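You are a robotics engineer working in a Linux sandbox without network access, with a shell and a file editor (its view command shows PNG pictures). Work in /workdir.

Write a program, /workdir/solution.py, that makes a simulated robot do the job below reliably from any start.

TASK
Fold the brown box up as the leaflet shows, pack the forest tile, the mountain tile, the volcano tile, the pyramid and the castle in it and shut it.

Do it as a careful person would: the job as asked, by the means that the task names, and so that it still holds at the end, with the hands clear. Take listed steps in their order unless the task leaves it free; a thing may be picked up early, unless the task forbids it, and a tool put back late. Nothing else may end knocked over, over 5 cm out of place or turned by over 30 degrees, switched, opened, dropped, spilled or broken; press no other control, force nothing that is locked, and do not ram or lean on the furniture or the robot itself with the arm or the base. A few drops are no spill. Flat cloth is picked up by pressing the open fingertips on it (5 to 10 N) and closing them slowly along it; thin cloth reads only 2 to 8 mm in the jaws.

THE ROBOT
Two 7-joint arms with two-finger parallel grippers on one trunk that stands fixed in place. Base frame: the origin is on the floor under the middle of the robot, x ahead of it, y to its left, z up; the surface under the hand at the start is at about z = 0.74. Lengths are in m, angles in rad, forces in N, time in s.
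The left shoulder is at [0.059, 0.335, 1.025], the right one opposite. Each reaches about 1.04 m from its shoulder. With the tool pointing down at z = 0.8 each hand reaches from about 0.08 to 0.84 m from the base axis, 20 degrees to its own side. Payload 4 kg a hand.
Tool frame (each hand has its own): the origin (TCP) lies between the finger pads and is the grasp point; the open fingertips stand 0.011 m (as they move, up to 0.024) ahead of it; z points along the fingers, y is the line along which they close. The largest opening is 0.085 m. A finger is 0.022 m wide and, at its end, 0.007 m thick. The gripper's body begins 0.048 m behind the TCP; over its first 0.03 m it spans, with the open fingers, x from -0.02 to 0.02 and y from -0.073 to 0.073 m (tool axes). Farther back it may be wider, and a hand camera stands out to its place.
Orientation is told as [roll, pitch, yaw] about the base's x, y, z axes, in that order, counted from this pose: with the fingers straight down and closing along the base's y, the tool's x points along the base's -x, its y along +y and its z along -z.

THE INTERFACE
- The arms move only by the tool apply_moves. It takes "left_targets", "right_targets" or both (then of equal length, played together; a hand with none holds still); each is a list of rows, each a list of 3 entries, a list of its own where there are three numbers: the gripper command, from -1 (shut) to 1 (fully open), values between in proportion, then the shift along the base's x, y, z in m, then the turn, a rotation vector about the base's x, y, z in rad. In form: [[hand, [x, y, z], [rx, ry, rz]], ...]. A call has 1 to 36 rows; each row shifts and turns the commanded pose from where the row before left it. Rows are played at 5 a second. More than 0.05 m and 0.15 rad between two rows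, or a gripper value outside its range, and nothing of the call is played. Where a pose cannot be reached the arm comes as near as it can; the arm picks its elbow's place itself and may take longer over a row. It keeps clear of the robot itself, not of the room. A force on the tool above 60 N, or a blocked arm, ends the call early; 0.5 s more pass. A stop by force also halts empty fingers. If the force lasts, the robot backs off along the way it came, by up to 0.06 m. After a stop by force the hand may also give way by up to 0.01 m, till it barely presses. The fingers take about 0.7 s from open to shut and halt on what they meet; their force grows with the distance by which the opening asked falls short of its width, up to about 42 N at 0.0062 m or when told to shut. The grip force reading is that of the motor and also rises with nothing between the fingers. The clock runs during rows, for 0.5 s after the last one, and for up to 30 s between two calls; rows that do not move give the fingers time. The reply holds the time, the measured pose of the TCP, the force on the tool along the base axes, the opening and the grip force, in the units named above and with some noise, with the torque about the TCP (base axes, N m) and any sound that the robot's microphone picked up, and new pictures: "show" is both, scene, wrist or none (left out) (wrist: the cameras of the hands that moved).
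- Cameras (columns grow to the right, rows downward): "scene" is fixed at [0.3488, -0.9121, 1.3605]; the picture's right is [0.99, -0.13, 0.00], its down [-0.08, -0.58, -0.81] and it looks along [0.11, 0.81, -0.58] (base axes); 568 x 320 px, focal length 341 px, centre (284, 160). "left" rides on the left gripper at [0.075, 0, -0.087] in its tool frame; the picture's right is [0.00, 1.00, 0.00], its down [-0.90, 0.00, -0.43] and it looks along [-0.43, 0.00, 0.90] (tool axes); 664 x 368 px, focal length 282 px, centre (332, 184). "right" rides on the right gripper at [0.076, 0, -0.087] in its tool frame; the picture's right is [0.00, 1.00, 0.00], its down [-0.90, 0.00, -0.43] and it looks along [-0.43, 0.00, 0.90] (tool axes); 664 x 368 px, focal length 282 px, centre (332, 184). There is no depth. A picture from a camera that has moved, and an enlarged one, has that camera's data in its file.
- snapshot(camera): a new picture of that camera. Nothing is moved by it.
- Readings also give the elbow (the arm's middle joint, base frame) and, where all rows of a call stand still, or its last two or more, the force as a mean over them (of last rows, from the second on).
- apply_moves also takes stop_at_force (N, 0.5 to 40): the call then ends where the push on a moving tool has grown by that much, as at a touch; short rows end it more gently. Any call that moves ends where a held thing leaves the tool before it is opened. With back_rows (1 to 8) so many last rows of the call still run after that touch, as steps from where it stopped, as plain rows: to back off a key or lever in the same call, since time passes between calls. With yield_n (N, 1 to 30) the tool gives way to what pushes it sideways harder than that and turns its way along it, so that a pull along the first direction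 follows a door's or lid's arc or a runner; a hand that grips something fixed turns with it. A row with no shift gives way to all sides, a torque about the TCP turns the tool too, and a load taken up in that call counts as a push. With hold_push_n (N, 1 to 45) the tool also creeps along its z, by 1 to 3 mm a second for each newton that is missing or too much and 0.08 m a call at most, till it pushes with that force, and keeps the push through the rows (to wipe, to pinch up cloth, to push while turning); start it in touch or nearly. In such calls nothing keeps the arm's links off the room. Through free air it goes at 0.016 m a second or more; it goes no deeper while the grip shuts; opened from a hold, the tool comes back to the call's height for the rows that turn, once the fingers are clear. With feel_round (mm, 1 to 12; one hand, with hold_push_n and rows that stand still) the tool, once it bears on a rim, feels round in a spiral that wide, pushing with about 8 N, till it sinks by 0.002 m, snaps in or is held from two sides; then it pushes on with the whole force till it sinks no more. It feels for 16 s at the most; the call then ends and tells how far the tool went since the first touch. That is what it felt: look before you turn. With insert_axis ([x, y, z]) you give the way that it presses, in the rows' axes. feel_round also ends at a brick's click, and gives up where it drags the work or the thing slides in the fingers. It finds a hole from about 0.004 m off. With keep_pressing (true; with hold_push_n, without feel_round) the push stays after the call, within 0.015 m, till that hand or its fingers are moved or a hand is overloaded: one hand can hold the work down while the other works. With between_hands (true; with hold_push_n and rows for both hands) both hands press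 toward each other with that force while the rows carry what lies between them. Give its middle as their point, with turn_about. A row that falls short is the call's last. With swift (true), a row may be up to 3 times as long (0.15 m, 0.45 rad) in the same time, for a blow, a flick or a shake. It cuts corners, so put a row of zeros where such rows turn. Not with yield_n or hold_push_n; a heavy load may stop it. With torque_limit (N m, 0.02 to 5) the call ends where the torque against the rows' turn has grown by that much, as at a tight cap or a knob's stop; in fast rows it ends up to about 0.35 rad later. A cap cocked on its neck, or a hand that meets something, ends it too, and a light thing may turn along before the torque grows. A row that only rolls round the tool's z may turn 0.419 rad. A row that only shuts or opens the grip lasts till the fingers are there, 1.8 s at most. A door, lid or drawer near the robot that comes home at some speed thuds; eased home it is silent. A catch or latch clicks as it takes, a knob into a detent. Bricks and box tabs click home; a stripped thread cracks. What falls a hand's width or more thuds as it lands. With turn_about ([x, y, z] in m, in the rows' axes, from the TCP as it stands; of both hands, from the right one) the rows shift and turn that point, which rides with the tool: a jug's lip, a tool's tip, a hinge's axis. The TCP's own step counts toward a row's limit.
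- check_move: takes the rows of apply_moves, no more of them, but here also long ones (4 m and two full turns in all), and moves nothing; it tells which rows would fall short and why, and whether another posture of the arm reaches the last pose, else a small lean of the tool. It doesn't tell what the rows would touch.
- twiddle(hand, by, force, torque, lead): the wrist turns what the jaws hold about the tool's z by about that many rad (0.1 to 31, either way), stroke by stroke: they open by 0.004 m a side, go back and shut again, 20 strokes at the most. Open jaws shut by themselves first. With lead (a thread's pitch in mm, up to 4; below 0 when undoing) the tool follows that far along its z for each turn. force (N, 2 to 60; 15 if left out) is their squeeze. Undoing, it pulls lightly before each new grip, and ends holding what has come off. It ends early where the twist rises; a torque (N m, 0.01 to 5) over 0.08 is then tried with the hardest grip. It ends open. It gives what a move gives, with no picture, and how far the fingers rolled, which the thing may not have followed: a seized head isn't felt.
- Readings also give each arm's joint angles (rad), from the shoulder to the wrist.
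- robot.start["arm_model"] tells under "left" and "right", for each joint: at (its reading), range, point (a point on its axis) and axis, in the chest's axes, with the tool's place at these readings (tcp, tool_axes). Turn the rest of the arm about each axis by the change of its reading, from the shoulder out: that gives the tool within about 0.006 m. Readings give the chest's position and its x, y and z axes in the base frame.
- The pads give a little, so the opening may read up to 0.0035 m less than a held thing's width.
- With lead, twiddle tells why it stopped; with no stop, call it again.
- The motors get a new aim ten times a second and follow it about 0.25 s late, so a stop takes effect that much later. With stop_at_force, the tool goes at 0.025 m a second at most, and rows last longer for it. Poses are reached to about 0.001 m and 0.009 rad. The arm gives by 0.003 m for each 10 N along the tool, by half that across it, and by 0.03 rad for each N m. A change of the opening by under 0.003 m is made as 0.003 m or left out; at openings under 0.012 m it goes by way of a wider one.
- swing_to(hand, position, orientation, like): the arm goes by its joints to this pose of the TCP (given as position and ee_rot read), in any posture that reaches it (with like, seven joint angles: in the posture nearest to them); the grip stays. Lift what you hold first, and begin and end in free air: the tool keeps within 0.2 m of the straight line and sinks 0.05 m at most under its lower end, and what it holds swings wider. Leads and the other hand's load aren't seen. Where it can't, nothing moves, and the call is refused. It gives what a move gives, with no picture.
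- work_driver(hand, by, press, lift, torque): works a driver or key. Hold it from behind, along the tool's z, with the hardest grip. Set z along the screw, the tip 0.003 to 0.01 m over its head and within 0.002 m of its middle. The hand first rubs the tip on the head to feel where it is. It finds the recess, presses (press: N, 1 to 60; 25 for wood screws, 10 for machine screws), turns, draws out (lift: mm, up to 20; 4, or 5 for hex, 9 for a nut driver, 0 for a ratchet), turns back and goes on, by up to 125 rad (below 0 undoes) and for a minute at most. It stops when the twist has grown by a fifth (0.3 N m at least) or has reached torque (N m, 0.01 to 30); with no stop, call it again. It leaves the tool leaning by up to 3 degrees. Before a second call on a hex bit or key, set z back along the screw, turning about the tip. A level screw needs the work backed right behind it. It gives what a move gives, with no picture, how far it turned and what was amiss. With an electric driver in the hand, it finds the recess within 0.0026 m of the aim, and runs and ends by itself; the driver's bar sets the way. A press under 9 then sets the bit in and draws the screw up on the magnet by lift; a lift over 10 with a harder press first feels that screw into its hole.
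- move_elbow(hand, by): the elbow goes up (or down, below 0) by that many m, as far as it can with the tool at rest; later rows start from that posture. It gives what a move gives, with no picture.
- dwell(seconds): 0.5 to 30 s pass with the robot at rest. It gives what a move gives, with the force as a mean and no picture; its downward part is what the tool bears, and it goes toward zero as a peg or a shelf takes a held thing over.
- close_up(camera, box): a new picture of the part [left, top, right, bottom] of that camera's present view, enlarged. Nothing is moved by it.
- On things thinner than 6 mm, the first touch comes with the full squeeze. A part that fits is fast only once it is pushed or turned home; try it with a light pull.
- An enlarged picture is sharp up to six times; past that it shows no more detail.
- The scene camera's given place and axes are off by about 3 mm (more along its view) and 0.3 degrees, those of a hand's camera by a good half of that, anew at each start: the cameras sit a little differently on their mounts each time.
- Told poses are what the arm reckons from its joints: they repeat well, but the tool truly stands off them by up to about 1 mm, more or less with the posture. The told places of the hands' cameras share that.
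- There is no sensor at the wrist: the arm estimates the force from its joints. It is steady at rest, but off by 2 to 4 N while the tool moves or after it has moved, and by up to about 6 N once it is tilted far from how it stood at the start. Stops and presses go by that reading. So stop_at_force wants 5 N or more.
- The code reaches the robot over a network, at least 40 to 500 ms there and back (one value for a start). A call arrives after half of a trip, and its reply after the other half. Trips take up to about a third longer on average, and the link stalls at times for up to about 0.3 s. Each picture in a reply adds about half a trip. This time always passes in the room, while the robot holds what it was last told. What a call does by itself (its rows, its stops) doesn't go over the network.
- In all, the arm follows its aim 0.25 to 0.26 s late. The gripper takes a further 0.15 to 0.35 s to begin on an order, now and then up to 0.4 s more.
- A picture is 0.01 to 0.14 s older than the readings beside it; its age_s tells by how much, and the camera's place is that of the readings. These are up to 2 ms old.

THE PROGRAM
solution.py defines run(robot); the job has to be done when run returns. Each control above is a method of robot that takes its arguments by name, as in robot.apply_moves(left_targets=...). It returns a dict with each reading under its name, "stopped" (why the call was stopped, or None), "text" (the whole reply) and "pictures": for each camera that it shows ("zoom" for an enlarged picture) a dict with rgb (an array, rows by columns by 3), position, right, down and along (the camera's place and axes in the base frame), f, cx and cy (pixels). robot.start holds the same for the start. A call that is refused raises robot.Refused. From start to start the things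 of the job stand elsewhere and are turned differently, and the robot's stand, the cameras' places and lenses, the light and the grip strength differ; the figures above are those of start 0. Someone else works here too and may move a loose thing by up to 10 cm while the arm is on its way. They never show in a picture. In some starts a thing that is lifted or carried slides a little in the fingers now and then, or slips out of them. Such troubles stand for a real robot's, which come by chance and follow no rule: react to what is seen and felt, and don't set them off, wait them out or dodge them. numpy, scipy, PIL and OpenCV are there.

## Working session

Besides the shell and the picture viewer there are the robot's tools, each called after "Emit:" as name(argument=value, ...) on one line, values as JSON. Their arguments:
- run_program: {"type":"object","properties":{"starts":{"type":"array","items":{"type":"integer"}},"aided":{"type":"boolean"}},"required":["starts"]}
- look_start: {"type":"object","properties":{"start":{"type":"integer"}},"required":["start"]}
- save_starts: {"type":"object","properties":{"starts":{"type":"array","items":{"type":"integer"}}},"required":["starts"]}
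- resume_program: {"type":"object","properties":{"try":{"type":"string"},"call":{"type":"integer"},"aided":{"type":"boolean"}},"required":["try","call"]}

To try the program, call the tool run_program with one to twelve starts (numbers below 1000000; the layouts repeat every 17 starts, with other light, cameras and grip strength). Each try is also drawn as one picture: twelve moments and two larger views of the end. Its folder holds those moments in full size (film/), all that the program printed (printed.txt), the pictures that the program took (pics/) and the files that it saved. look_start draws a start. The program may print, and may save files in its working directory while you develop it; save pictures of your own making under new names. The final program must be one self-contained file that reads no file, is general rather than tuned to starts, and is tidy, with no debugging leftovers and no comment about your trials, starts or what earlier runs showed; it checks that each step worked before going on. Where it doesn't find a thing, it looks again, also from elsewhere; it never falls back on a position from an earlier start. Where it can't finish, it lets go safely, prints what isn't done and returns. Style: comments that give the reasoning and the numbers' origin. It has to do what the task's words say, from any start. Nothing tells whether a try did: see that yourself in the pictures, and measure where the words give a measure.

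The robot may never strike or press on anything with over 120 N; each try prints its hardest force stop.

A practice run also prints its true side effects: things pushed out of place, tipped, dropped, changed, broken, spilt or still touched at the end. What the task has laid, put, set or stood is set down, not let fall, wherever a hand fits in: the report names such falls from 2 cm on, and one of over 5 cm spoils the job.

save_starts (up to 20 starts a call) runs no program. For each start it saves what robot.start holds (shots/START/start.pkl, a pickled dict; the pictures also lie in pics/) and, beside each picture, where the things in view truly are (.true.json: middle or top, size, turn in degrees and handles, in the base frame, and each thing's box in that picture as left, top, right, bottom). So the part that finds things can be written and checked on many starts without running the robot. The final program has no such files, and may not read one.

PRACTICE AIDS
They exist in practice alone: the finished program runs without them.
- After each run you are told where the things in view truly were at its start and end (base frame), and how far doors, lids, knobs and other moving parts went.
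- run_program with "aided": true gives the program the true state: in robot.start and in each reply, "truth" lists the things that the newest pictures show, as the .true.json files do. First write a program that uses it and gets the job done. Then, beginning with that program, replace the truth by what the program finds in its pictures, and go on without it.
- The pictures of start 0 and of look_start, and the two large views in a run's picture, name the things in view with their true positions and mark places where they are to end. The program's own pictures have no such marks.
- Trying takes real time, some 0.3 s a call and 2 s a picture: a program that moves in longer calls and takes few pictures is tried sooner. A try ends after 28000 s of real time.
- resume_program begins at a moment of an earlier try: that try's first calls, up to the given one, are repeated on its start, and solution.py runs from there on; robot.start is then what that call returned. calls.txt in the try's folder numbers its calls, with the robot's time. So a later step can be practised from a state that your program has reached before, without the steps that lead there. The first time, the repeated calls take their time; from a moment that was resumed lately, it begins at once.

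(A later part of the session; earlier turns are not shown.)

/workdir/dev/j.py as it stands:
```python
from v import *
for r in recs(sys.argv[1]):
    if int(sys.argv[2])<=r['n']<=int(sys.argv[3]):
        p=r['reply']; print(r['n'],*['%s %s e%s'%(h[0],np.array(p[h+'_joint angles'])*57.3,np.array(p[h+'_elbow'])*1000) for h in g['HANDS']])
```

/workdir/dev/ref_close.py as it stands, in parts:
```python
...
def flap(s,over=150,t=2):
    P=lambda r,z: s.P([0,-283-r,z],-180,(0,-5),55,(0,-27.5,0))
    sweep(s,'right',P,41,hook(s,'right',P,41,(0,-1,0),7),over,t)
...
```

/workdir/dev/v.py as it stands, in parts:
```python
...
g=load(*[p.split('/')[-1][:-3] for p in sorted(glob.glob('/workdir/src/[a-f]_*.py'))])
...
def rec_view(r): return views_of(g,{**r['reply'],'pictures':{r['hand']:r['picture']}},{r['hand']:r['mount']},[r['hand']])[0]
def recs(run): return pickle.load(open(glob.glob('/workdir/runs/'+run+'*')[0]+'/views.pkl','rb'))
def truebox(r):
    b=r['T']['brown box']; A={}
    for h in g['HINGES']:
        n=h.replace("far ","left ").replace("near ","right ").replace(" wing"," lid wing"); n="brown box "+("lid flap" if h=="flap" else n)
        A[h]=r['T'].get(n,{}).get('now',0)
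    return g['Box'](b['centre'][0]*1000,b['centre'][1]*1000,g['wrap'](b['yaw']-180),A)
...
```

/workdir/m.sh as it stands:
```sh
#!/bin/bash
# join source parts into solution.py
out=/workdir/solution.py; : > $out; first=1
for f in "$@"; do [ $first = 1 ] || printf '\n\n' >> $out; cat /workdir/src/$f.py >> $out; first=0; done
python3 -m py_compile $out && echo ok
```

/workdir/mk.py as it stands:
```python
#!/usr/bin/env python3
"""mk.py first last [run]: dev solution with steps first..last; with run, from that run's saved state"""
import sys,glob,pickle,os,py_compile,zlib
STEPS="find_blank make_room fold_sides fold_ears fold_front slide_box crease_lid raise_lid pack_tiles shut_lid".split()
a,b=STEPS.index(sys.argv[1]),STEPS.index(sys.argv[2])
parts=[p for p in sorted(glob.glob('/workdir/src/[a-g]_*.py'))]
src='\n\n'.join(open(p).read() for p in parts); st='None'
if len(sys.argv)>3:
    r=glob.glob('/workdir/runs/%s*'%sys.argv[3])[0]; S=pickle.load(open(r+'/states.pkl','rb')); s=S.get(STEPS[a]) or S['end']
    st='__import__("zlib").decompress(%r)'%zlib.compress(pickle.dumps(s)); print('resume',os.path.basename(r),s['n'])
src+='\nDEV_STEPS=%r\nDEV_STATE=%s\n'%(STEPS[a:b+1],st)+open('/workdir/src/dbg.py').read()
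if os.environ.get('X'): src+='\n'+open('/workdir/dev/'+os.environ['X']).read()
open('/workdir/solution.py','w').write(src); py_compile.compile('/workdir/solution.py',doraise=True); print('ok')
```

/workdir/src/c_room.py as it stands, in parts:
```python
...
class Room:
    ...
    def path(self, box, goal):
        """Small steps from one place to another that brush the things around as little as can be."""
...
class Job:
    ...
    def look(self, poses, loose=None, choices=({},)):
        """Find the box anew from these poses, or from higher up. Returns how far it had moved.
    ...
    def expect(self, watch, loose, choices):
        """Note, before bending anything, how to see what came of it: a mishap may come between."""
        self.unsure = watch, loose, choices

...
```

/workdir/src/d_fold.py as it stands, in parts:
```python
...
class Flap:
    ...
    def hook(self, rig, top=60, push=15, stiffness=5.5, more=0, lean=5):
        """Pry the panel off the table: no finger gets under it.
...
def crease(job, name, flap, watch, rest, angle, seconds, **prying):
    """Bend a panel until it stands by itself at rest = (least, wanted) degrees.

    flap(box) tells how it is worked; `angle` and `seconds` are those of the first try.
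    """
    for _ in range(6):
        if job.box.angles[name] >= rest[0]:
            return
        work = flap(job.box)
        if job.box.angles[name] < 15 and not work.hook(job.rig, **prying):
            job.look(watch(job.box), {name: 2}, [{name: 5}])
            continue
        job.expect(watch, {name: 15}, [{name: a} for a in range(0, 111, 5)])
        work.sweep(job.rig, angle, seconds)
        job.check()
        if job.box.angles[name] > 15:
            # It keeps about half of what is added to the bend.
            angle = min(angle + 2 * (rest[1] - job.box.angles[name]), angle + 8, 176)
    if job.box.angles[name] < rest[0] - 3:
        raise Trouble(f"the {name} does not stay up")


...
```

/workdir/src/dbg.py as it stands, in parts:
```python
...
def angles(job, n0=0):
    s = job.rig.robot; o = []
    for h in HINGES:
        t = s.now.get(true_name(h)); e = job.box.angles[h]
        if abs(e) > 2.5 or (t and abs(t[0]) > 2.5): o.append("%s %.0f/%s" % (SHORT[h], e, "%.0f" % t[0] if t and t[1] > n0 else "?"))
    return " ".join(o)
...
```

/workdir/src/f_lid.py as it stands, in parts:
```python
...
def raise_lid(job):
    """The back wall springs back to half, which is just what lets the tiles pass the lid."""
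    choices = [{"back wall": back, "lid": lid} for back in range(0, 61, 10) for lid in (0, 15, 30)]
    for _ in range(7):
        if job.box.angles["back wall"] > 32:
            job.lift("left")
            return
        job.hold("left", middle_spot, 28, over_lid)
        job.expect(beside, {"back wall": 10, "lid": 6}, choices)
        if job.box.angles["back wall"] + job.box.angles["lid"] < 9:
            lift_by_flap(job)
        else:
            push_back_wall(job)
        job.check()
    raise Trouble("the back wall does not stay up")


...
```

Emit:
run_program(starts=[200,201,202,203,204,205])

```text
start 200: the program ran to its end; ended at 504 s after 267 calls; force stops 0; side effects: none; picture: runs/079_start200/film.png
truly, at the start (base frame, m): brown box middle [0.548, -0.238, 0.741], turned 178.0 degrees; forest tile middle [0.51, 0.067, 0.756], turned 163.0 degrees; brown box inside top [0.548, -0.24, 0.743], turned 178.0 degrees; mountain tile middle [0.591, 0.041, 0.756], turned 163.0 degrees; volcano tile middle [0.672, 0.016, 0.756], turned 163.0 degrees; pyramid middle [0.572, 0.131, 0.756], turned 163.0 degrees; castle middle [0.657, 0.104, 0.756], turned 163.0 degrees; brown box right side middle [0.427, -0.234, 0.741], turned to 0.0 degrees (shut 90.0, open 0.0); brown box front wall middle [0.552, -0.132, 0.741], turned to -0.0 degrees (shut 90.0, open 0.0); brown box right front ear middle [0.431, -0.127, 0.741], turned to -0.0 degrees (shut 90.0, open 0.0); brown box wall top middle [0.553, -0.104, 0.741], turned to -0.0 degrees (shut 90.0, open 0.0); brown box inner wall middle [0.553, -0.077, 0.741], turned to -0.0 degrees (shut 90.0, open 0.0); brown box back wall middle [0.545, -0.345, 0.741], turned to -0.0 degrees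 (shut 90.0, open 0.0); brown box right back ear middle [0.424, -0.34, 0.741], turned to 0.0 degrees (shut 90.0, open 0.0); brown box left side middle [0.669, -0.242, 0.741], turned to 0.0 degrees (shut 90.0, open 0.0); tile board middle [0.603, 0.08, 0.743], turned -107.0 degrees
truly, at the end (base frame, m): brown box middle [0.548, -0.225, 0.742], turned -176.0 degrees; forest tile middle [0.51, 0.067, 0.756], turned 163.0 degrees; brown box inside top [0.548, -0.227, 0.743], turned -176.0 degrees; mountain tile middle [0.591, 0.041, 0.756], turned 163.0 degrees; volcano tile middle [0.672, 0.016, 0.756], turned 163.0 degrees; pyramid middle [0.572, 0.131, 0.756], turned 163.0 degrees; castle middle [0.657, 0.104, 0.756], turned 163.0 degrees; brown box left front ear middle [0.645, -0.111, 0.766], turned to -12.8 degrees (shut 90.0, open 0.0); brown box left side middle [0.646, -0.218, 0.766], turned to 86.9 degrees (shut 90.0, open 0.0); brown box lid middle [0.562, -0.432, 0.741], turned to 0.0 degrees (shut 90.0, open 0.0); brown box front wall middle [0.541, -0.119, 0.742], turned to 0.2 degrees (shut 90.0, open 0.0); brown box wall top middle [0.539, -0.091, 0.742], turned to -0.1 degrees (shut 90.0, open 0.0); brown box lid flap middle [0.569, -0.528, 0.741], turned to -0.0 degrees (shut 90.0, open 0.0); brown box inner wall middle [0.537, -0.064, 0.742], turned to 0.0 degrees (shut 90.0, open 0.0); brown box right front ear middle [0.425, -0.126, 0.757], turned to 0.0 degrees (shut 90.0, open 0.0); brown box back wall middle [0.555, -0.331, 0.742], turned to -0.0 degrees (shut 90.0, open 0.0)
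truly, parts that move: brown box right side turns from 90 (shut) to 0 (open) degrees: 0 at the start, 0 to 69.1 on the way, 38 at the end; brown box front wall turns from 90 (shut) to 0 (open) degrees: -0 at the start, -0 to 0.2 on the way, 0.2 at the end; brown box right front ear turns from 90 (shut) to 0 (open) degrees: -0 at the start, -0 to 0.1 on the way, 0 at the end; brown box wall top turns from 90 (shut) to 0 (open) degrees: -0 at the start, -0.1 to -0 on the way, -0.1 at the end; brown box inner wall turns from 90 (shut) to 0 (open) degrees: -0 at the start, -0 to 0.1 on the way, 0 at the end; brown box back wall turns from 90 (shut) to 0 (open) degrees: -0 at the start, -0 to 0.1 on the way, -0 at the end; brown box right back ear turns from 90 (shut) to 0 (open) degrees: 0 at the start, 0 to 0.2 on the way, 0.1 at the end; brown box left side turns from 90 (shut) to 0 (open) degrees: 0 at the start, 0 to 146.5 on the way, 86.9 at the end
Stopped: the near side does not stay up. Not done: folding the sides, folding the ears, rolling the front wall over, moving the box nearer, creasing the wings and the flap, raising the back wall, packing the tiles, shutting the lid.

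start 201: the program ran to its end; ended at 797 s after 388 calls; force stops 0; side effects: none; picture: runs/079_start201/film.png
truly, at the start (base frame, m): brown box middle [0.466, -0.084, 0.741], turned -141.0 degrees; forest tile middle [0.679, 0.21, 0.756], turned -7.0 degrees; brown box inside top [0.467, -0.085, 0.743], turned -141.0 degrees; mountain tile middle [0.595, 0.221, 0.756], turned -7.0 degrees; volcano tile middle [0.511, 0.231, 0.756], turned -7.0 degrees; pyramid middle [0.63, 0.136, 0.756], turned -7.0 degrees; castle middle [0.541, 0.147, 0.756], turned -7.0 degrees; brown box front wall middle [0.399, -0.002, 0.741], turned to -0.0 degrees (shut 90.0, open 0.0); brown box wall top middle [0.381, 0.02, 0.741], turned to -0.0 degrees (shut 90.0, open 0.0); tile board middle [0.59, 0.181, 0.743], turned 83.0 degrees; brown box right front ear middle [0.304, -0.078, 0.741], turned to -0.0 degrees (shut 90.0, open 0.0); brown box inner wall middle [0.364, 0.041, 0.741], turned to -0.0 degrees (shut 90.0, open 0.0); brown box right side middle [0.372, -0.161, 0.741], turned to 0.0 degrees (shut 90.0, open 0.0); brown box left front ear middle [0.491, 0.076, 0.741], turned to -0.0 degrees (shut 90.0, open 0.0); flannel middle [0.676, 0.4, 0.756], its own corners [[0.792, 0.45, 0.741], [0.728, 0.367, 0.741], [0.598, 0.331, 0.741], [0.602, 0.481, 0.741]], 33% lying open; brown box left side middle [0.56, -0.007, 0.741], turned to 0.0 degrees (shut 90.0, open 0.0)
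truly, at the end (base frame, m): brown box middle [0.496, -0.083, 0.741], turned -175.0 degrees; brown box inside top [0.496, -0.084, 0.743], turned -175.0 degrees; brown box wall top middle [0.49, -0.004, 0.791], turned to 89.8 degrees (shut 90.0, open 0.0); brown box lid middle [0.496, -0.087, 0.787], turned to 92.1 degrees (shut 90.0, open 0.0); brown box inner wall middle [0.49, -0.008, 0.766], turned to 89.4 degrees (shut 90.0, open 0.0); brown box front wall middle [0.489, -0.001, 0.766], turned to 89.4 degrees (shut 90.0, open 0.0); brown box back wall middle [0.503, -0.164, 0.766], turned to 90.5 degrees (shut 90.0, open 0.0); brown box lid flap middle [0.491, -0.014, 0.764], turned to 96.4 degrees (shut 90.0, open 0.0); brown box right lid wing middle [0.404, -0.092, 0.768], turned to 87.8 degrees (shut 90.0, open 0.0); brown box right side middle [0.4, -0.09, 0.766], turned to 89.5 degrees (shut 90.0, open 0.0); brown box left lid wing middle [0.589, -0.077, 0.768], turned to 87.8 degrees (shut 90.0, open 0.0); brown box left side middle [0.593, -0.075, 0.766], turned to 89.5 degrees (shut 90.0, open 0.0); brown box left front ear middle [0.557, 0.001, 0.766], turned to 89.6 degrees (shut 90.0, open 0.0); box leaflet middle [0.863, -0.131, 0.873], turned -94.0 degrees; tile board middle [0.591, 0.181, 0.743], turned 83.0 degrees
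truly, parts that move: brown box front wall turns from 90 (shut) to 0 (open) degrees: -0 at the start, -0.2 to 90.6 on the way, 89.4 at the end; brown box wall top turns from 90 (shut) to 0 (open) degrees: -0 at the start, -0.2 to 91.1 on the way, 89.8 at the end; brown box right front ear turns from 90 (shut) to 0 (open) degrees: -0 at the start, -27.9 to 148.2 on the way, 89.6 at the end; brown box inner wall turns from 90 (shut) to 0 (open) degrees: -0 at the start, -0 to 128.5 on the way, 89.4 at the end; brown box right side turns from 90 (shut) to 0 (open) degrees: 0 at the start, 0 to 146.7 on the way, 89.5 at the end; brown box left front ear turns from 90 (shut) to 0 (open) degrees: -0 at the start, -27.9 to 147.5 on the way, 89.6 at the end; brown box left side turns from 90 (shut) to 0 (open) degrees: 0 at the start, 0 to 146.6 on the way, 89.5 at the end; brown box right back ear turns from 90 (shut) to 0 (open) degrees: 0 at the start, -27.9 to 147.9 on the way, 90 at the end
The box is folded, the five tiles are in it and the lid is shut.

start 202: the program ran to its end; ended at 906 s after 383 calls; force stops 0; side effects: none; picture: runs/079_start202/film.png
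truly, at the start (base frame, m): brown box middle [0.441, -0.05, 0.741], turned -151.0 degrees; forest tile middle [0.452, 0.197, 0.756], turned -87.0 degrees; brown box inside top [0.441, -0.052, 0.743], turned -151.0 degrees; mountain tile middle [0.447, 0.281, 0.756], turned -87.0 degrees; volcano tile middle [0.442, 0.366, 0.756], turned -87.0 degrees; pyramid middle [0.37, 0.232, 0.756], turned -87.0 degrees; castle middle [0.365, 0.321, 0.756], turned -87.0 degrees; brown box back wall middle [0.492, -0.143, 0.741], turned to -0.0 degrees (shut 90.0, open 0.0); brown box left side middle [0.547, 0.008, 0.741], turned to 0.0 degrees (shut 90.0, open 0.0); brown box front wall middle [0.389, 0.043, 0.741], turned to -0.0 degrees (shut 90.0, open 0.0); brown box right side middle [0.334, -0.109, 0.741], turned to 0.0 degrees (shut 90.0, open 0.0); brown box left back ear middle [0.598, -0.084, 0.741], turned to 0.0 degrees (shut 90.0, open 0.0); brown box wall top middle [0.376, 0.067, 0.741], turned to -0.0 degrees (shut 90.0, open 0.0); brown box left front ear middle [0.495, 0.102, 0.741], turned to -0.0 degrees (shut 90.0, open 0.0); brown box right back ear middle [0.386, -0.201, 0.741], turned to 0.0 degrees (shut 90.0, open 0.0); brown box inner wall middle [0.363, 0.091, 0.741], turned to 0.0 degrees (shut 90.0, open 0.0)
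truly, at the end (base frame, m): brown box middle [0.492, -0.046, 0.741], turned -176.0 degrees; brown box inside top [0.492, -0.047, 0.743], turned -176.0 degrees; brown box wall top middle [0.487, 0.033, 0.791], turned to 90.3 degrees (shut 90.0, open 0.0); brown box lid middle [0.493, -0.05, 0.787], turned to 92.1 degrees (shut 90.0, open 0.0); brown box inner wall middle [0.487, 0.029, 0.766], turned to 88.8 degrees (shut 90.0, open 0.0); brown box front wall middle [0.487, 0.036, 0.766], turned to 89.4 degrees (shut 90.0, open 0.0); brown box back wall middle [0.498, -0.127, 0.766], turned to 90.5 degrees (shut 90.0, open 0.0); brown box lid flap middle [0.488, 0.022, 0.764], turned to 97.5 degrees (shut 90.0, open 0.0); brown box right lid wing middle [0.4, -0.054, 0.768], turned to 87.8 degrees (shut 90.0, open 0.0); brown box right side middle [0.396, -0.052, 0.766], turned to 89.5 degrees (shut 90.0, open 0.0); brown box left lid wing middle [0.585, -0.042, 0.768], turned to 87.8 degrees (shut 90.0, open 0.0); brown box left side middle [0.589, -0.039, 0.766], turned to 89.5 degrees (shut 90.0, open 0.0); brown box left front ear middle [0.554, 0.037, 0.766], turned to 89.6 degrees (shut 90.0, open 0.0); box leaflet middle [0.845, -0.013, 0.873], turned -75.0 degrees; tile board middle [0.404, 0.279, 0.743], turned 4.0 degrees
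truly, parts that move: brown box back wall turns from 90 (shut) to 0 (open) degrees: -0 at the start, -0.7 to 90.5 on the way, 90.5 at the end; brown box left side turns from 90 (shut) to 0 (open) degrees: 0 at the start, 0 to 146.5 on the way, 89.5 at the end; brown box front wall turns from 90 (shut) to 0 (open) degrees: -0 at the start, -0.2 to 90.6 on the way, 89.4 at the end; brown box right side turns from 90 (shut) to 0 (open) degrees: 0 at the start, 0 to 146.6 on the way, 89.5 at the end; brown box left back ear turns from 90 (shut) to 0 (open) degrees: 0 at the start, -27.9 to 148.2 on the way, 90 at the end; brown box wall top turns from 90 (shut) to 0 (open) degrees: -0 at the start, -0.2 to 91.5 on the way, 90.3 at the end; brown box left front ear turns from 90 (shut) to 0 (open) degrees: -0 at the start, -27.9 to 147.5 on the way, 89.6 at the end; brown box right back ear turns from 90 (shut) to 0 (open) degrees: 0 at the start, -27.9 to 148.2 on the way, 90 at the end
The box is folded, the five tiles are in it and the lid is shut.

start 203: the program ran to its end; ended at 844 s after 402 calls; force stops 0; side effects: none; picture: runs/079_start203/film.png
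truly, at the start (base frame, m): brown box middle [0.392, -0.079, 0.741], turned 164.0 degrees; forest tile middle [0.335, 0.368, 0.756], turned 73.0 degrees; brown box inside top [0.392, -0.081, 0.743], turned 164.0 degrees; mountain tile middle [0.311, 0.287, 0.756], turned 73.0 degrees; volcano tile middle [0.286, 0.205, 0.756], turned 73.0 degrees; pyramid middle [0.401, 0.307, 0.756], turned 73.0 degrees; castle middle [0.375, 0.221, 0.756], turned 73.0 degrees; flannel middle [0.576, 0.451, 0.756], its own corners [[0.692, 0.5, 0.741], [0.628, 0.417, 0.741], [0.497, 0.382, 0.741], [0.502, 0.531, 0.741]], 33% lying open; brown box front wall middle [0.421, 0.023, 0.741], turned to -0.0 degrees (shut 90.0, open 0.0); brown box wall top middle [0.429, 0.05, 0.741], turned to -0.0 degrees (shut 90.0, open 0.0); brown box right front ear middle [0.305, 0.057, 0.741], turned to -0.0 degrees (shut 90.0, open 0.0); brown box inner wall middle [0.436, 0.077, 0.741], turned to 0.0 degrees (shut 90.0, open 0.0); brown box right side middle [0.276, -0.046, 0.741], turned to 0.0 degrees (shut 90.0, open 0.0); brown box left front ear middle [0.538, -0.008, 0.741], turned to -0.0 degrees (shut 90.0, open 0.0); brown box left side middle [0.509, -0.112, 0.741], turned to 0.0 degrees (shut 90.0, open 0.0); brown box back wall middle [0.363, -0.181, 0.741], turned to -0.0 degrees (shut 90.0, open 0.0)
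truly, at the end (base frame, m): brown box middle [0.47, 0.018, 0.741], turned -176.0 degrees; brown box inside top [0.47, 0.017, 0.743], turned -176.0 degrees; brown box wall top middle [0.464, 0.097, 0.791], turned to 90.3 degrees (shut 90.0, open 0.0); brown box lid middle [0.47, 0.014, 0.787], turned to 92.1 degrees (shut 90.0, open 0.0); brown box inner wall middle [0.465, 0.093, 0.766], turned to 88.9 degrees (shut 90.0, open 0.0); brown box front wall middle [0.464, 0.1, 0.766], turned to 89.4 degrees (shut 90.0, open 0.0); brown box back wall middle [0.476, -0.063, 0.766], turned to 90.5 degrees (shut 90.0, open 0.0); brown box lid flap middle [0.465, 0.087, 0.764], turned to 96.1 degrees (shut 90.0, open 0.0); brown box right lid wing middle [0.378, 0.009, 0.768], turned to 87.8 degrees (shut 90.0, open 0.0); brown box right side middle [0.374, 0.011, 0.766], turned to 89.5 degrees (shut 90.0, open 0.0); brown box left lid wing middle [0.563, 0.023, 0.768], turned to 87.8 degrees (shut 90.0, open 0.0); brown box left side middle [0.567, 0.026, 0.766], turned to 89.5 degrees (shut 90.0, open 0.0); brown box left front ear middle [0.532, 0.102, 0.766], turned to 89.6 degrees (shut 90.0, open 0.0); brown box right back ear middle [0.407, -0.065, 0.766], turned to 90.0 degrees (shut 90.0, open 0.0); box leaflet middle [0.768, -0.088, 0.873], turned -85.0 degrees; tile board middle [0.354, 0.274, 0.743], turned 164.0 degrees
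truly, parts that move: brown box front wall turns from 90 (shut) to 0 (open) degrees: -0 at the start, -0.2 to 90.7 on the way, 89.4 at the end; brown box wall top turns from 90 (shut) to 0 (open) degrees: -0 at the start, -0.2 to 91.4 on the way, 90.3 at the end; brown box right front ear turns from 90 (shut) to 0 (open) degrees: -0 at the start, -27.9 to 148.7 on the way, 89.6 at the end; brown box inner wall turns from 90 (shut) to 0 (open) degrees: 0 at the start, 0 to 129.6 on the way, 88.9 at the end; brown box right side turns from 90 (shut) to 0 (open) degrees: 0 at the start, 0 to 146.6 on the way, 89.5 at the end; brown box left front ear turns from 90 (shut) to 0 (open) degrees: -0 at the start, -27.9 to 148.3 on the way, 89.6 at the end; brown box left side turns from 90 (shut) to 0 (open) degrees: 0 at the start, 0 to 146.7 on the way, 89.5 at the end; brown box back wall turns from 90 (shut) to 0 (open) degrees: -0 at the start, -0.3 to 90.5 on the way, 90.5 at the end
The box is folded, the five tiles are in it and the lid is shut.

start 204: the program ran to its end; ended at 903 s after 408 calls; force stops 0; side effects: none; picture: runs/079_start204/film.png
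truly, at the start (base frame, m): brown box middle [0.485, -0.185, 0.741], turned -180.0 degrees; forest tile middle [0.307, 0.087, 0.756], turned -167.0 degrees; brown box inside top [0.485, -0.186, 0.743], turned -180.0 degrees; mountain tile middle [0.39, 0.106, 0.756], turned -167.0 degrees; volcano tile middle [0.473, 0.124, 0.756], turned -167.0 degrees; pyramid middle [0.329, 0.174, 0.756], turned -167.0 degrees; castle middle [0.417, 0.194, 0.756], turned -167.0 degrees; flannel middle [0.576, 0.351, 0.756], its own corners [[0.692, 0.4, 0.741], [0.628, 0.317, 0.741], [0.497, 0.282, 0.741], [0.502, 0.431, 0.741]], 33% lying open; brown box front wall middle [0.485, -0.078, 0.741], turned to -0.0 degrees (shut 90.0, open 0.0); brown box right side middle [0.364, -0.185, 0.741], turned to 0.0 degrees (shut 90.0, open 0.0); tile board middle [0.382, 0.145, 0.743], turned -77.0 degrees; brown box right front ear middle [0.364, -0.078, 0.741], turned to -0.0 degrees (shut 90.0, open 0.0); brown box wall top middle [0.485, -0.05, 0.741], turned to -0.0 degrees (shut 90.0, open 0.0); brown box inner wall middle [0.485, -0.023, 0.741], turned to -0.0 degrees (shut 90.0, open 0.0); brown box back wall middle [0.485, -0.291, 0.741], turned to -0.0 degrees (shut 90.0, open 0.0); brown box right back ear middle [0.364, -0.291, 0.741], turned to 0.0 degrees (shut 90.0, open 0.0)
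truly, at the end (base frame, m): brown box middle [0.46, -0.175, 0.741], turned -171.0 degrees; brown box inside top [0.461, -0.177, 0.743], turned -171.0 degrees; brown box wall top middle [0.448, -0.098, 0.79], turned to 90.7 degrees (shut 90.0, open 0.0); brown box lid middle [0.461, -0.18, 0.787], turned to 92.2 degrees (shut 90.0, open 0.0); brown box inner wall middle [0.448, -0.101, 0.766], turned to 88.5 degrees (shut 90.0, open 0.0); brown box front wall middle [0.447, -0.094, 0.766], turned to 89.4 degrees (shut 90.0, open 0.0); brown box back wall middle [0.474, -0.255, 0.766], turned to 90.5 degrees (shut 90.0, open 0.0); brown box lid flap middle [0.449, -0.108, 0.764], turned to 97.8 degrees (shut 90.0, open 0.0); brown box right lid wing middle [0.369, -0.193, 0.768], turned to 87.8 degrees (shut 90.0, open 0.0); brown box right side middle [0.365, -0.191, 0.766], turned to 89.5 degrees (shut 90.0, open 0.0); brown box left lid wing middle [0.552, -0.162, 0.768], turned to 87.8 degrees (shut 90.0, open 0.0); brown box left side middle [0.556, -0.159, 0.766], turned to 89.5 degrees (shut 90.0, open 0.0); brown box left front ear middle [0.514, -0.087, 0.766], turned to 89.6 degrees (shut 90.0, open 0.0); brown box right back ear middle [0.405, -0.264, 0.766], turned to 90.0 degrees (shut 90.0, open 0.0); box leaflet middle [0.749, -0.215, 0.873], turned -84.0 degrees; tile board middle [0.365, 0.149, 0.743], turned -77.0 degrees
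truly, parts that move: brown box front wall turns from 90 (shut) to 0 (open) degrees: -0 at the start, -0.2 to 90.6 on the way, 89.4 at the end; brown box right side turns from 90 (shut) to 0 (open) degrees: 0 at the start, 0 to 150.5 on the way, 89.5 at the end; brown box right front ear turns from 90 (shut) to 0 (open) degrees: -0 at the start, -44 to 148.3 on the way, 89.6 at the end; brown box wall top turns from 90 (shut) to 0 (open) degrees: -0 at the start, -0.2 to 92.2 on the way, 90.7 at the end; brown box inner wall turns from 90 (shut) to 0 (open) degrees: -0 at the start, -0 to 128.7 on the way, 88.5 at the end; brown box back wall turns from 90 (shut) to 0 (open) degrees: -0 at the start, -0.5 to 90.5 on the way, 90.5 at the end; brown box right back ear turns from 90 (shut) to 0 (open) degrees: 0 at the start, -44 to 148 on the way, 90 at the end; brown box left back ear turns from 90 (shut) to 0 (open) degrees: 0 at the start, -26.8 to 148.2 on the way, 90 at the end
The box is folded, the five tiles are in it and the lid is shut.

start 205: the program ran to its end; ended at 779 s after 369 calls; force stops 0; side effects: none; picture: runs/079_start205/film.png
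truly, at the start (base frame, m): brown box middle [0.548, -0.193, 0.741], turned 168.0 degrees; forest tile middle [0.511, 0.134, 0.756], turned 159.0 degrees; brown box inside top [0.548, -0.195, 0.743], turned 168.0 degrees; mountain tile middle [0.59, 0.103, 0.756], turned 159.0 degrees; volcano tile middle [0.67, 0.073, 0.756], turned 159.0 degrees; pyramid middle [0.577, 0.194, 0.756], turned 159.0 degrees; castle middle [0.661, 0.162, 0.756], turned 159.0 degrees; brown box right side middle [0.43, -0.168, 0.741], turned to 0.0 degrees (shut 90.0, open 0.0); brown box right front ear middle [0.452, -0.063, 0.741], turned to -0.0 degrees (shut 90.0, open 0.0); brown box right back ear middle [0.408, -0.271, 0.741], turned to 0.0 degrees (shut 90.0, open 0.0); brown box front wall middle [0.57, -0.089, 0.741], turned to -0.0 degrees (shut 90.0, open 0.0); brown box wall top middle [0.576, -0.062, 0.741], turned to -0.0 degrees (shut 90.0, open 0.0); brown box inner wall middle [0.582, -0.035, 0.741], turned to 0.0 degrees (shut 90.0, open 0.0); brown box back wall middle [0.526, -0.297, 0.741], turned to -0.0 degrees (shut 90.0, open 0.0); tile board middle [0.605, 0.141, 0.743], turned -111.0 degrees; brown box right lid wing middle [0.396, -0.376, 0.741], turned to 0.0 degrees (shut 90.0, open 0.0)
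truly, at the end (base frame, m): brown box middle [0.525, -0.131, 0.741], turned -177.0 degrees; brown box inside top [0.525, -0.132, 0.743], turned -177.0 degrees; brown box wall top middle [0.52, -0.052, 0.791], turned to 89.7 degrees (shut 90.0, open 0.0); brown box lid middle [0.525, -0.135, 0.787], turned to 92.1 degrees (shut 90.0, open 0.0); brown box inner wall middle [0.521, -0.056, 0.766], turned to 89.5 degrees (shut 90.0, open 0.0); brown box front wall middle [0.52, -0.049, 0.766], turned to 89.4 degrees (shut 90.0, open 0.0); brown box lid flap middle [0.521, -0.062, 0.764], turned to 94.7 degrees (shut 90.0, open 0.0); brown box back wall middle [0.53, -0.212, 0.766], turned to 90.5 degrees (shut 90.0, open 0.0); brown box right lid wing middle [0.433, -0.139, 0.768], turned to 87.8 degrees (shut 90.0, open 0.0); brown box right side middle [0.428, -0.137, 0.766], turned to 89.5 degrees (shut 90.0, open 0.0); brown box left lid wing middle [0.618, -0.127, 0.768], turned to 87.8 degrees (shut 90.0, open 0.0); brown box left side middle [0.622, -0.125, 0.766], turned to 89.5 degrees (shut 90.0, open 0.0); brown box left front ear middle [0.588, -0.048, 0.766], turned to 89.6 degrees (shut 90.0, open 0.0); tile board middle [0.603, 0.14, 0.743], turned -111.0 degrees; box leaflet middle [0.912, -0.226, 0.873], turned -87.0 degrees
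truly, parts that move: brown box right side turns from 90 (shut) to 0 (open) degrees: 0 at the start, 0 to 146.8 on the way, 89.5 at the end; brown box right front ear turns from 90 (shut) to 0 (open) degrees: -0 at the start, -28 to 148.5 on the way, 89.6 at the end; brown box right back ear turns from 90 (shut) to 0 (open) degrees: 0 at the start, -27.9 to 148.1 on the way, 90 at the end; brown box front wall turns from 90 (shut) to 0 (open) degrees: -0 at the start, -0.2 to 90.7 on the way, 89.4 at the end; brown box wall top turns from 90 (shut) to 0 (open) degrees: -0 at the start, -0.1 to 91.3 on the way, 89.7 at the end; brown box inner wall turns from 90 (shut) to 0 (open) degrees: 0 at the start, 0 to 126.9 on the way, 89.5 at the end; brown box back wall turns from 90 (shut) to 0 (open) degrees: -0 at the start, -0.3 to 90.5 on the way, 90.5 at the end; brown box right lid wing turns from 90 (shut) to 0 (open) degrees: 0 at the start, 0 to 99.5 on the way, 87.8 at the end
The box is folded, the five tiles are in it and the lid is shut.
```

```bash
cd /workdir; ./mk.py find_blank fold_sides; awk 'NR>1{print $4}' runs/079_start200/calls.txt | sed -n '50,100p' | cut -c1-5 | uniq -c | tr '\n' ' ' | sed 's/  */ /g'
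```

```text
ok
 4 apply 1 snaps 7 apply 1 snaps 9 apply 1 snaps 9 apply 1 snaps 9 apply 1 snaps 8 apply 
```

Emit:
run_program(starts=[200], aided=true)

```text
start 200: the program ran to its end; ended at 511 s after 251 calls; force stops 0; side effects: none; picture: runs/080_start200/film.png
truly, at the start (base frame, m): brown box middle [0.548, -0.238, 0.741], turned 178.0 degrees; forest tile middle [0.51, 0.067, 0.756], turned 163.0 degrees; brown box inside top [0.548, -0.24, 0.743], turned 178.0 degrees; mountain tile middle [0.591, 0.041, 0.756], turned 163.0 degrees; volcano tile middle [0.672, 0.016, 0.756], turned 163.0 degrees; pyramid middle [0.572, 0.131, 0.756], turned 163.0 degrees; castle middle [0.657, 0.104, 0.756], turned 163.0 degrees; brown box right side middle [0.427, -0.234, 0.741], turned to 0.0 degrees (shut 90.0, open 0.0); brown box front wall middle [0.552, -0.132, 0.741], turned to -0.0 degrees (shut 90.0, open 0.0); brown box right front ear middle [0.431, -0.127, 0.741], turned to -0.0 degrees (shut 90.0, open 0.0); brown box wall top middle [0.553, -0.104, 0.741], turned to -0.0 degrees (shut 90.0, open 0.0); brown box inner wall middle [0.553, -0.077, 0.741], turned to -0.0 degrees (shut 90.0, open 0.0); brown box back wall middle [0.545, -0.345, 0.741], turned to -0.0 degrees (shut 90.0, open 0.0); brown box right back ear middle [0.424, -0.34, 0.741], turned to 0.0 degrees (shut 90.0, open 0.0); brown box left side middle [0.669, -0.242, 0.741], turned to 0.0 degrees (shut 90.0, open 0.0); tile board middle [0.603, 0.08, 0.743], turned -107.0 degrees
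truly, at the end (base frame, m): brown box middle [0.546, -0.224, 0.741], turned -178.0 degrees; forest tile middle [0.51, 0.067, 0.756], turned 163.0 degrees; brown box inside top [0.546, -0.226, 0.743], turned -178.0 degrees; mountain tile middle [0.591, 0.041, 0.756], turned 163.0 degrees; volcano tile middle [0.672, 0.016, 0.756], turned 163.0 degrees; pyramid middle [0.572, 0.131, 0.756], turned 163.0 degrees; castle middle [0.657, 0.104, 0.756], turned 163.0 degrees; brown box left side middle [0.643, -0.221, 0.766], turned to 87.5 degrees (shut 90.0, open 0.0); brown box left front ear middle [0.646, -0.114, 0.766], turned to -13.1 degrees (shut 90.0, open 0.0); brown box lid middle [0.553, -0.431, 0.742], turned to -0.1 degrees (shut 90.0, open 0.0); brown box front wall middle [0.542, -0.118, 0.742], turned to 0.1 degrees (shut 90.0, open 0.0); brown box wall top middle [0.541, -0.09, 0.742], turned to -0.1 degrees (shut 90.0, open 0.0); brown box lid flap middle [0.557, -0.528, 0.742], turned to 0.0 degrees (shut 90.0, open 0.0); brown box inner wall middle [0.539, -0.063, 0.742], turned to 0.0 degrees (shut 90.0, open 0.0); brown box right front ear middle [0.426, -0.121, 0.757], turned to -0.0 degrees (shut 90.0, open 0.0); brown box back wall middle [0.55, -0.331, 0.742], turned to 0.1 degrees (shut 90.0, open 0.0)
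truly, parts that move: brown box right side turns from 90 (shut) to 0 (open) degrees: 0 at the start, 0 to 70 on the way, 38 at the end; brown box front wall turns from 90 (shut) to 0 (open) degrees: -0 at the start, -0 to 0.1 on the way, 0.1 at the end; brown box right front ear turns from 90 (shut) to 0 (open) degrees: -0 at the start, -0 to -0 on the way, -0 at the end; brown box wall top turns from 90 (shut) to 0 (open) degrees: -0 at the start, -0.1 to -0 on the way, -0.1 at the end; brown box inner wall turns from 90 (shut) to 0 (open) degrees: -0 at the start, -0 to 0.1 on the way, 0 at the end; brown box back wall turns from 90 (shut) to 0 (open) degrees: -0 at the start, -0 to 0.1 on the way, 0.1 at the end; brown box right back ear turns from 90 (shut) to 0 (open) degrees: 0 at the start, 0 to 0 on the way, -0 at the end; brown box left side turns from 90 (shut) to 0 (open) degrees: 0 at the start, 0 to 146.7 on the way, 87.5 at the end
  MISHAP #98 the near side does not stay up @<module>/run/attempt/fold_sides/crease
  MISHAP #173 the near side does not stay up @<module>/run/attempt/fold_sides/crease
  MISHAP #244 the near side does not stay up @<module>/run/attempt/fold_sides/crease
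FAILED in fold_sides #251 Trouble('the near side does not stay up')
```

```bash
cd /workdir; awk '/#(4[6-9]|5[0-9]|6[0-9]|7[0-2]) /' runs/080_start200/log.txt | cut -c1-200 | sed 's/  */ /g'; echo; awk '/#(4[6-9]|5[0-9]|6[0-3]) /' runs/078_start149/log.txt | cut -c1-160 | sed 's/  */ /g'; cd dev; python3 j.py 080_start200 52 64 2>&1 | head -14 | cut -c1-160
```

```text
 look #46 [ 551. -235.4 -1. ] err [0. 1.6 0. ] fs 88/87 ffe -9/-12 fbe -13/-12
 #48 r F[-14.6 0.1 3.2] e[-7.6 -1.1 -0. ] w85.5
 #49 r F[-1.5 2.3 -2.3] e[ 2.6 -1.3 0.2] w85.1
 look #52 [ 554.9 -235.7 -0.2] err [-0.1 1.3 -0.2] fs 88/87 ffe -9/-12 fbe -13/-12 ns 4/4
 #54 r F[-16.2 -0.5 3.8] e[-7.6 -1. -0.1] w85.5
 look #58 [ 555.8 -235.2 0.7] err [-1.2 1.8 0.7] fs 88/87 ffe -9/-12 fbe -13/-12 ns 6/29
 look #68 [ 556.3 -235.1 0.7] err [-0.7 1.9 0.7] fs 88/87 ffe -9/-12 fbe -13/-12 ns 6/34

 look #46 [ 556.2 -230.1 -1.2] err [ 0.2 -0.1 -0.2] fs 88/87 ffe 1/-13 fbe 1/-13
 look #48 [ 555.9 -229.9 -1.2] err [-0.1 0.1 -0.2] fs 87/87 ffe -9/-13 fbe -14/-13
 #50 r F[-12.1 -0.3 3.6] e[-7.9 -0.6 0.8] w85.5
 #51 r F[-14.1 -0.9 3.7] e[-9. -1.1 0.1] w85.5
 #52 r F[-9.3 -3.3 5.9] e[-6.2 -1.6 1.9] w85.5
 #55 r F[-4.8 -0.2 8.1] e[-0.8 0.2 5.4] w85.5
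 #56 r F[-5.5 0.2 11.8] e[-1. 0.3 7. ] w85.8
 #57 r F[-5.5 0. 10.9] e[-1.3 0.4 6.5] w86.6
 look #61 [ 559.6 -230.2 -0.3] err [-0.4 0.8 -0.3] fs 87/87 ffe -9/-13 fbe -14/? ns 89/88 nfe 0/-17 nbe 1/-17
 look #63 [ 559.7 -230. -0.3] err [-0.3 1. -0.3] fs 88/87 ffe -9/-13 fbe -14/-13 ns 89/88 nfe -9/-17 nbe -18/?
== fold_ears #63 t=150
52 l [ 13.2  68.3 -41.1  71.8  11.7  27.3  56.2] e[ 440.9  248.  1184.1] r [  7.1  31.9  14.4  89.2  -8.9  60.1 -81.2] e[ 282.7 -308.  1381. ]
58 l [ 13.2  68.3 -41.1  71.9  11.8  27.   56.2] e[ 440.9  248.  1184.1] r [  7.8  32.5  16.1  88.5 -10.2  60.4 -79.4] e[ 286.2 -305.  1378.9]
```

```bash
cd /workdir; python3 - <<'E'
p='src/d_fold.py'; s=open(p).read()
a='''        if job.box.angles[name] < 15 and not work.hook(job.rig, **prying):
            job.look(watch(job.box), {name: 2}, [{name: 5}])
            continue
'''
b='''        if job.box.angles[name] < 15 and not work.hook(job.rig, **prying):
            # It slid off the pad on the way, but may have got far enough to stay up a little.
            job.look(watch(job.box), {name: 8}, [{name: a} for a in range(0, 36, 5)])
            continue
'''
assert a in s; s=s.replace(a,b).replace('''    for _ in range(6):
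        if job.box.angles[name] >= rest[0]:''','''    for _ in range(7):
        if job.box.angles[name] >= rest[0]:'''); open(p,'w').write(s)
E
cd dev; cat > t_pry.py <<'E'
from v import *
import re
def test(run,n,name):
    R=recs(run); r=[r for r in R if r['n']<=n][-1]; v=rec_view(r); B=g['Box'](*r['box'])
    b,q=g['locate_box']([v],B,{name:8},[{name:a} for a in range(0,36,5)]); return "%s#%d %s %.0f/%.0f %.2f"%(run[-3:],r['n'],name,b.angles[name],truebox(r).angles[name],q)
for n in (52,58,68,78): print(test('080',n,'near side'))
# every look that followed a failed pry in earlier runs
for run in sorted(glob.glob('/workdir/runs/07[0-8]*')):
    if not os.path.exists(run+'/views.pkl'): continue
    for l in open(run+'/log.txt'):
        m=re.match(r'\s+look #(\d+)',l)
        for k,name in (('fW','far wing'),('nW','near wing'),('flap','flap'),('fs','far side'),('ns','near side')):
            e=m and re.search(r' %s (-?\d+)/(\d+)'%k,l)
            if e and 2<int(e[1])<15 and l.rstrip().endswith(e[0]): print(test(os.path.basename(run),int(m[1]),name))
E
python3 t_pry.py | head -30
```

```text
080#52 near side 2/4 1.00
080#58 near side 17/29 1.00
080#68 near side 19/34 1.00
080#78 near side 18/37 0.99
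149#204 near wing 0/6 0.98
```

```bash
cd /workdir/dev; T=1 python3 v.py 080 68 1 1
```

```text
68 right [ 1.7  0.6  2.2 -0.1 -0.1 -0.1] [ 556.8 -235.4    0.6] 1.0 [0.557, -0.237, 0.741]
```

View /workdir/pics/m.png

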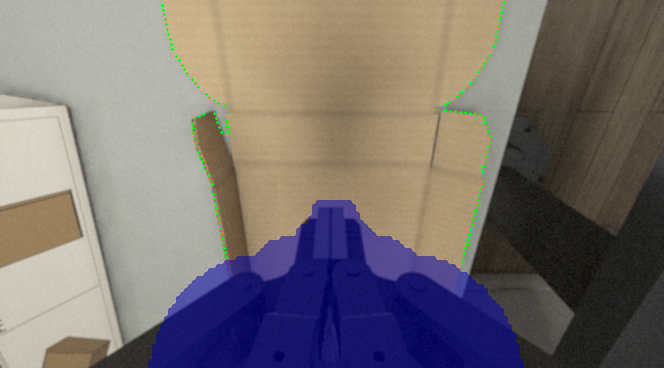

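```bash
cd /workdir; python3 - <<'E'
p='src/d_fold.py'; s=open(p).read()
a=s.index("    for _ in range(7):\n        if job.box.angles[name] >= rest[0]:"); b=s.index("        job.expect(watch, {name: 15}")
s=s[:a]+'''    for count in range(8):
        if job.box.angles[name] >= rest[0]:
            return
        work = flap(job.box)
        # From above, a panel that is less than 65 degrees up can look like a flat one, and prying
        # it again does no harm. One that slid off the pad may be up all the same, so every second
        # time the sweep follows anyway.
        if job.box.angles[name] < 65 and not work.hook(job.rig, **prying) and count % 2 == 0:
            job.look(watch(job.box), {name: 8}, [{name: a} for a in range(0, 36, 5)])
            continue
'''+s[b:]
open(p,'w').write(s)
E
./mk.py find_blank fold_sides
```

```text
ok
```

Emit:
run_program(starts=[200], aided=true)

```text
start 200: the program ran to its end; ended at 150 s after 61 calls; force stops 0; side effects: tile box is still touched; picture: runs/081_start200/film.png
truly, at the start (base frame, m): brown box middle [0.548, -0.238, 0.741], turned 178.0 degrees; forest tile middle [0.51, 0.067, 0.756], turned 163.0 degrees; brown box inside top [0.548, -0.24, 0.743], turned 178.0 degrees; mountain tile middle [0.591, 0.041, 0.756], turned 163.0 degrees; volcano tile middle [0.672, 0.016, 0.756], turned 163.0 degrees; pyramid middle [0.572, 0.131, 0.756], turned 163.0 degrees; castle middle [0.657, 0.104, 0.756], turned 163.0 degrees; brown box right side middle [0.427, -0.234, 0.741], turned to 0.0 degrees (shut 90.0, open 0.0); brown box front wall middle [0.552, -0.132, 0.741], turned to -0.0 degrees (shut 90.0, open 0.0); brown box right front ear middle [0.431, -0.127, 0.741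], turned to -0.0 degrees (shut 90.0, open 0.0); brown box wall top middle [0.553, -0.104, 0.741], turned to -0.0 degrees (shut 90.0, open 0.0); brown box inner wall middle [0.553, -0.077, 0.741], turned to -0.0 degrees (shut 90.0, open 0.0); brown box back wall middle [0.545, -0.345, 0.741], turned to -0.0 degrees (shut 90.0, open 0.0); brown box right back ear middle [0.424, -0.34, 0.741], turned to 0.0 degrees (shut 90.0, open 0.0); brown box left side middle [0.669, -0.242, 0.741], turned to 0.0 degrees (shut 90.0, open 0.0); tile board middle [0.603, 0.08, 0.743], turned -107.0 degrees
truly, at the end (base frame, m): brown box middle [0.556, -0.237, 0.741], turned 180.0 degrees; forest tile middle [0.51, 0.067, 0.756], turned 163.0 degrees; brown box inside top [0.556, -0.238, 0.743], turned 180.0 degrees; mountain tile middle [0.591, 0.041, 0.756], turned 163.0 degrees; pyramid middle [0.572, 0.131, 0.756], turned 163.0 degrees; brown box front wall middle [0.556, -0.13, 0.742], turned to 0.1 degrees (shut 90.0, open 0.0); brown box wall top middle [0.556, -0.102, 0.742], turned to -0.1 degrees (shut 90.0, open 0.0); brown box left front ear middle [0.66, -0.13, 0.766], turned to -12.5 degrees (shut 90.0, open 0.0); brown box inner wall middle [0.556, -0.075, 0.742], turned to 0.1 degrees (shut 90.0, open 0.0); brown box left side middle [0.654, -0.237, 0.766], turned to 87.0 degrees (shut 90.0, open 0.0); brown box right front ear middle [0.451, -0.13, 0.766], turned to -14.8 degrees (shut 90.0, open 0.0); brown box right side middle [0.458, -0.236, 0.766], turned to 88.0 degrees (shut 90.0, open 0.0); brown box back wall middle [0.556, -0.343, 0.742], turned to 0.0 degrees (shut 90.0, open 0.0); brown box right back ear middle [0.451, -0.341, 0.766], turned to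 -14.6 degrees (shut 90.0, open 0.0); brown box left back ear middle [0.659, -0.342, 0.766], turned to -12.4 degrees (shut 90.0, open 0.0); brown box lid middle [0.555, -0.444, 0.742], turned to -0.1 degrees (shut 90.0, open 0.0)
truly, parts that move: brown box right side turns from 90 (shut) to 0 (open) degrees: 0 at the start, 0 to 147.3 on the way, 88 at the end; brown box front wall turns from 90 (shut) to 0 (open) degrees: -0 at the start, -0 to 0.1 on the way, 0.1 at the end; brown box right front ear turns from 90 (shut) to 0 (open) degrees: -0 at the start, -30.8 to -0 on the way, -14.8 at the end; brown box wall top turns from 90 (shut) to 0 (open) degrees: -0 at the start, -0.1 to -0 on the way, -0.1 at the end; brown box inner wall turns from 90 (shut) to 0 (open) degrees: -0 at the start, -0 to 0.1 on the way, 0.1 at the end; brown box back wall turns from 90 (shut) to 0 (open) degrees: -0 at the start, -0 to 0.1 on the way, 0 at the end; brown box right back ear turns from 90 (shut) to 0 (open) degrees: 0 at the start, -30.8 to 0.2 on the way, -14.6 at the end; brown box left side turns from 90 (shut) to 0 (open) degrees: 0 at the start, 0 to 145.9 on the way, 87 at the end
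done t=150 fw 0 wt -0 iw 0 bw 0 lid -0 flap -0 fs 87 ffe -12 fbe -12 fW 0 ns 88 nfe -15 nbe -15 nW 0
```

```bash
cd /workdir; awk '/== fold_sides/{f=1} f' runs/081_start200/log.txt | cut -c1-120 | sed 's/  */ /g' | grep -E " l F|look|#4[6-9]|#5[0-6]"; ./m.sh a_rig b_see c_room d_fold e_tiles f_lid g_main; cp solution.py /tmp/final2.py
```

```text
 look #26 [ 553.3 -235. -0.2] err [ 0.3 1. -0.2] 
 #29 l F[-1.8 1.4 31.9] e[ 4.7 -4.9 23.8] w0.0
 #30 l F[-3. 2.4 36.8] e[ 5.7 -5.7 27.7] w0.0
 look #31 [ 553.4 -234.8 -0.2] err [ 0.4 1.2 -0.2] 
 look #45 [ 551.8 -234.8 -0.9] err [-0.2 1.2 0.1] fs 88/87 ffe 0/-13 fbe 2/-12
 look #46 [ 551.7 -234.7 -0.8] err [-0.3 1.3 0.2] fs 88/87 ffe -9/-13 fbe -13/-12
 #48 r F[-12.1 2. 1.5] e[-8.1 -0.3 0.4] w85.5
 #49 r F[-13.1 1.4 2.6] e[-8.8 -0.5 0.5] w85.5
 #50 r F[-10.9 0.1 4.3] e[-6.4 -1.2 1.2] w85.5
 #53 r F[-7. -0.1 6.7] e[-0.8 0.1 4.8] w85.5
 #54 r F[-7.4 1. 10.3] e[-0.5 -0.2 6.7] w85.5
 #55 r F[-6.9 0.3 10.2] e[-0.4 -0.2 6.7] w85.8
 look #59 [ 555.1 -235.1 0. ] err [-0.9 1.9 0. ] fs 88/87 ffe -9/-12 fbe -13/? ns 90/88 nfe -0/-15 nbe 1/-15
 look #61 [ 555.4 -234.5 -0. ] err [-0.6 2.5 -0. ] fs 88/87 ffe -9/-12 fbe -13/? ns 89/88 nfe -9/-15 nbe -15/-15
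ok
```

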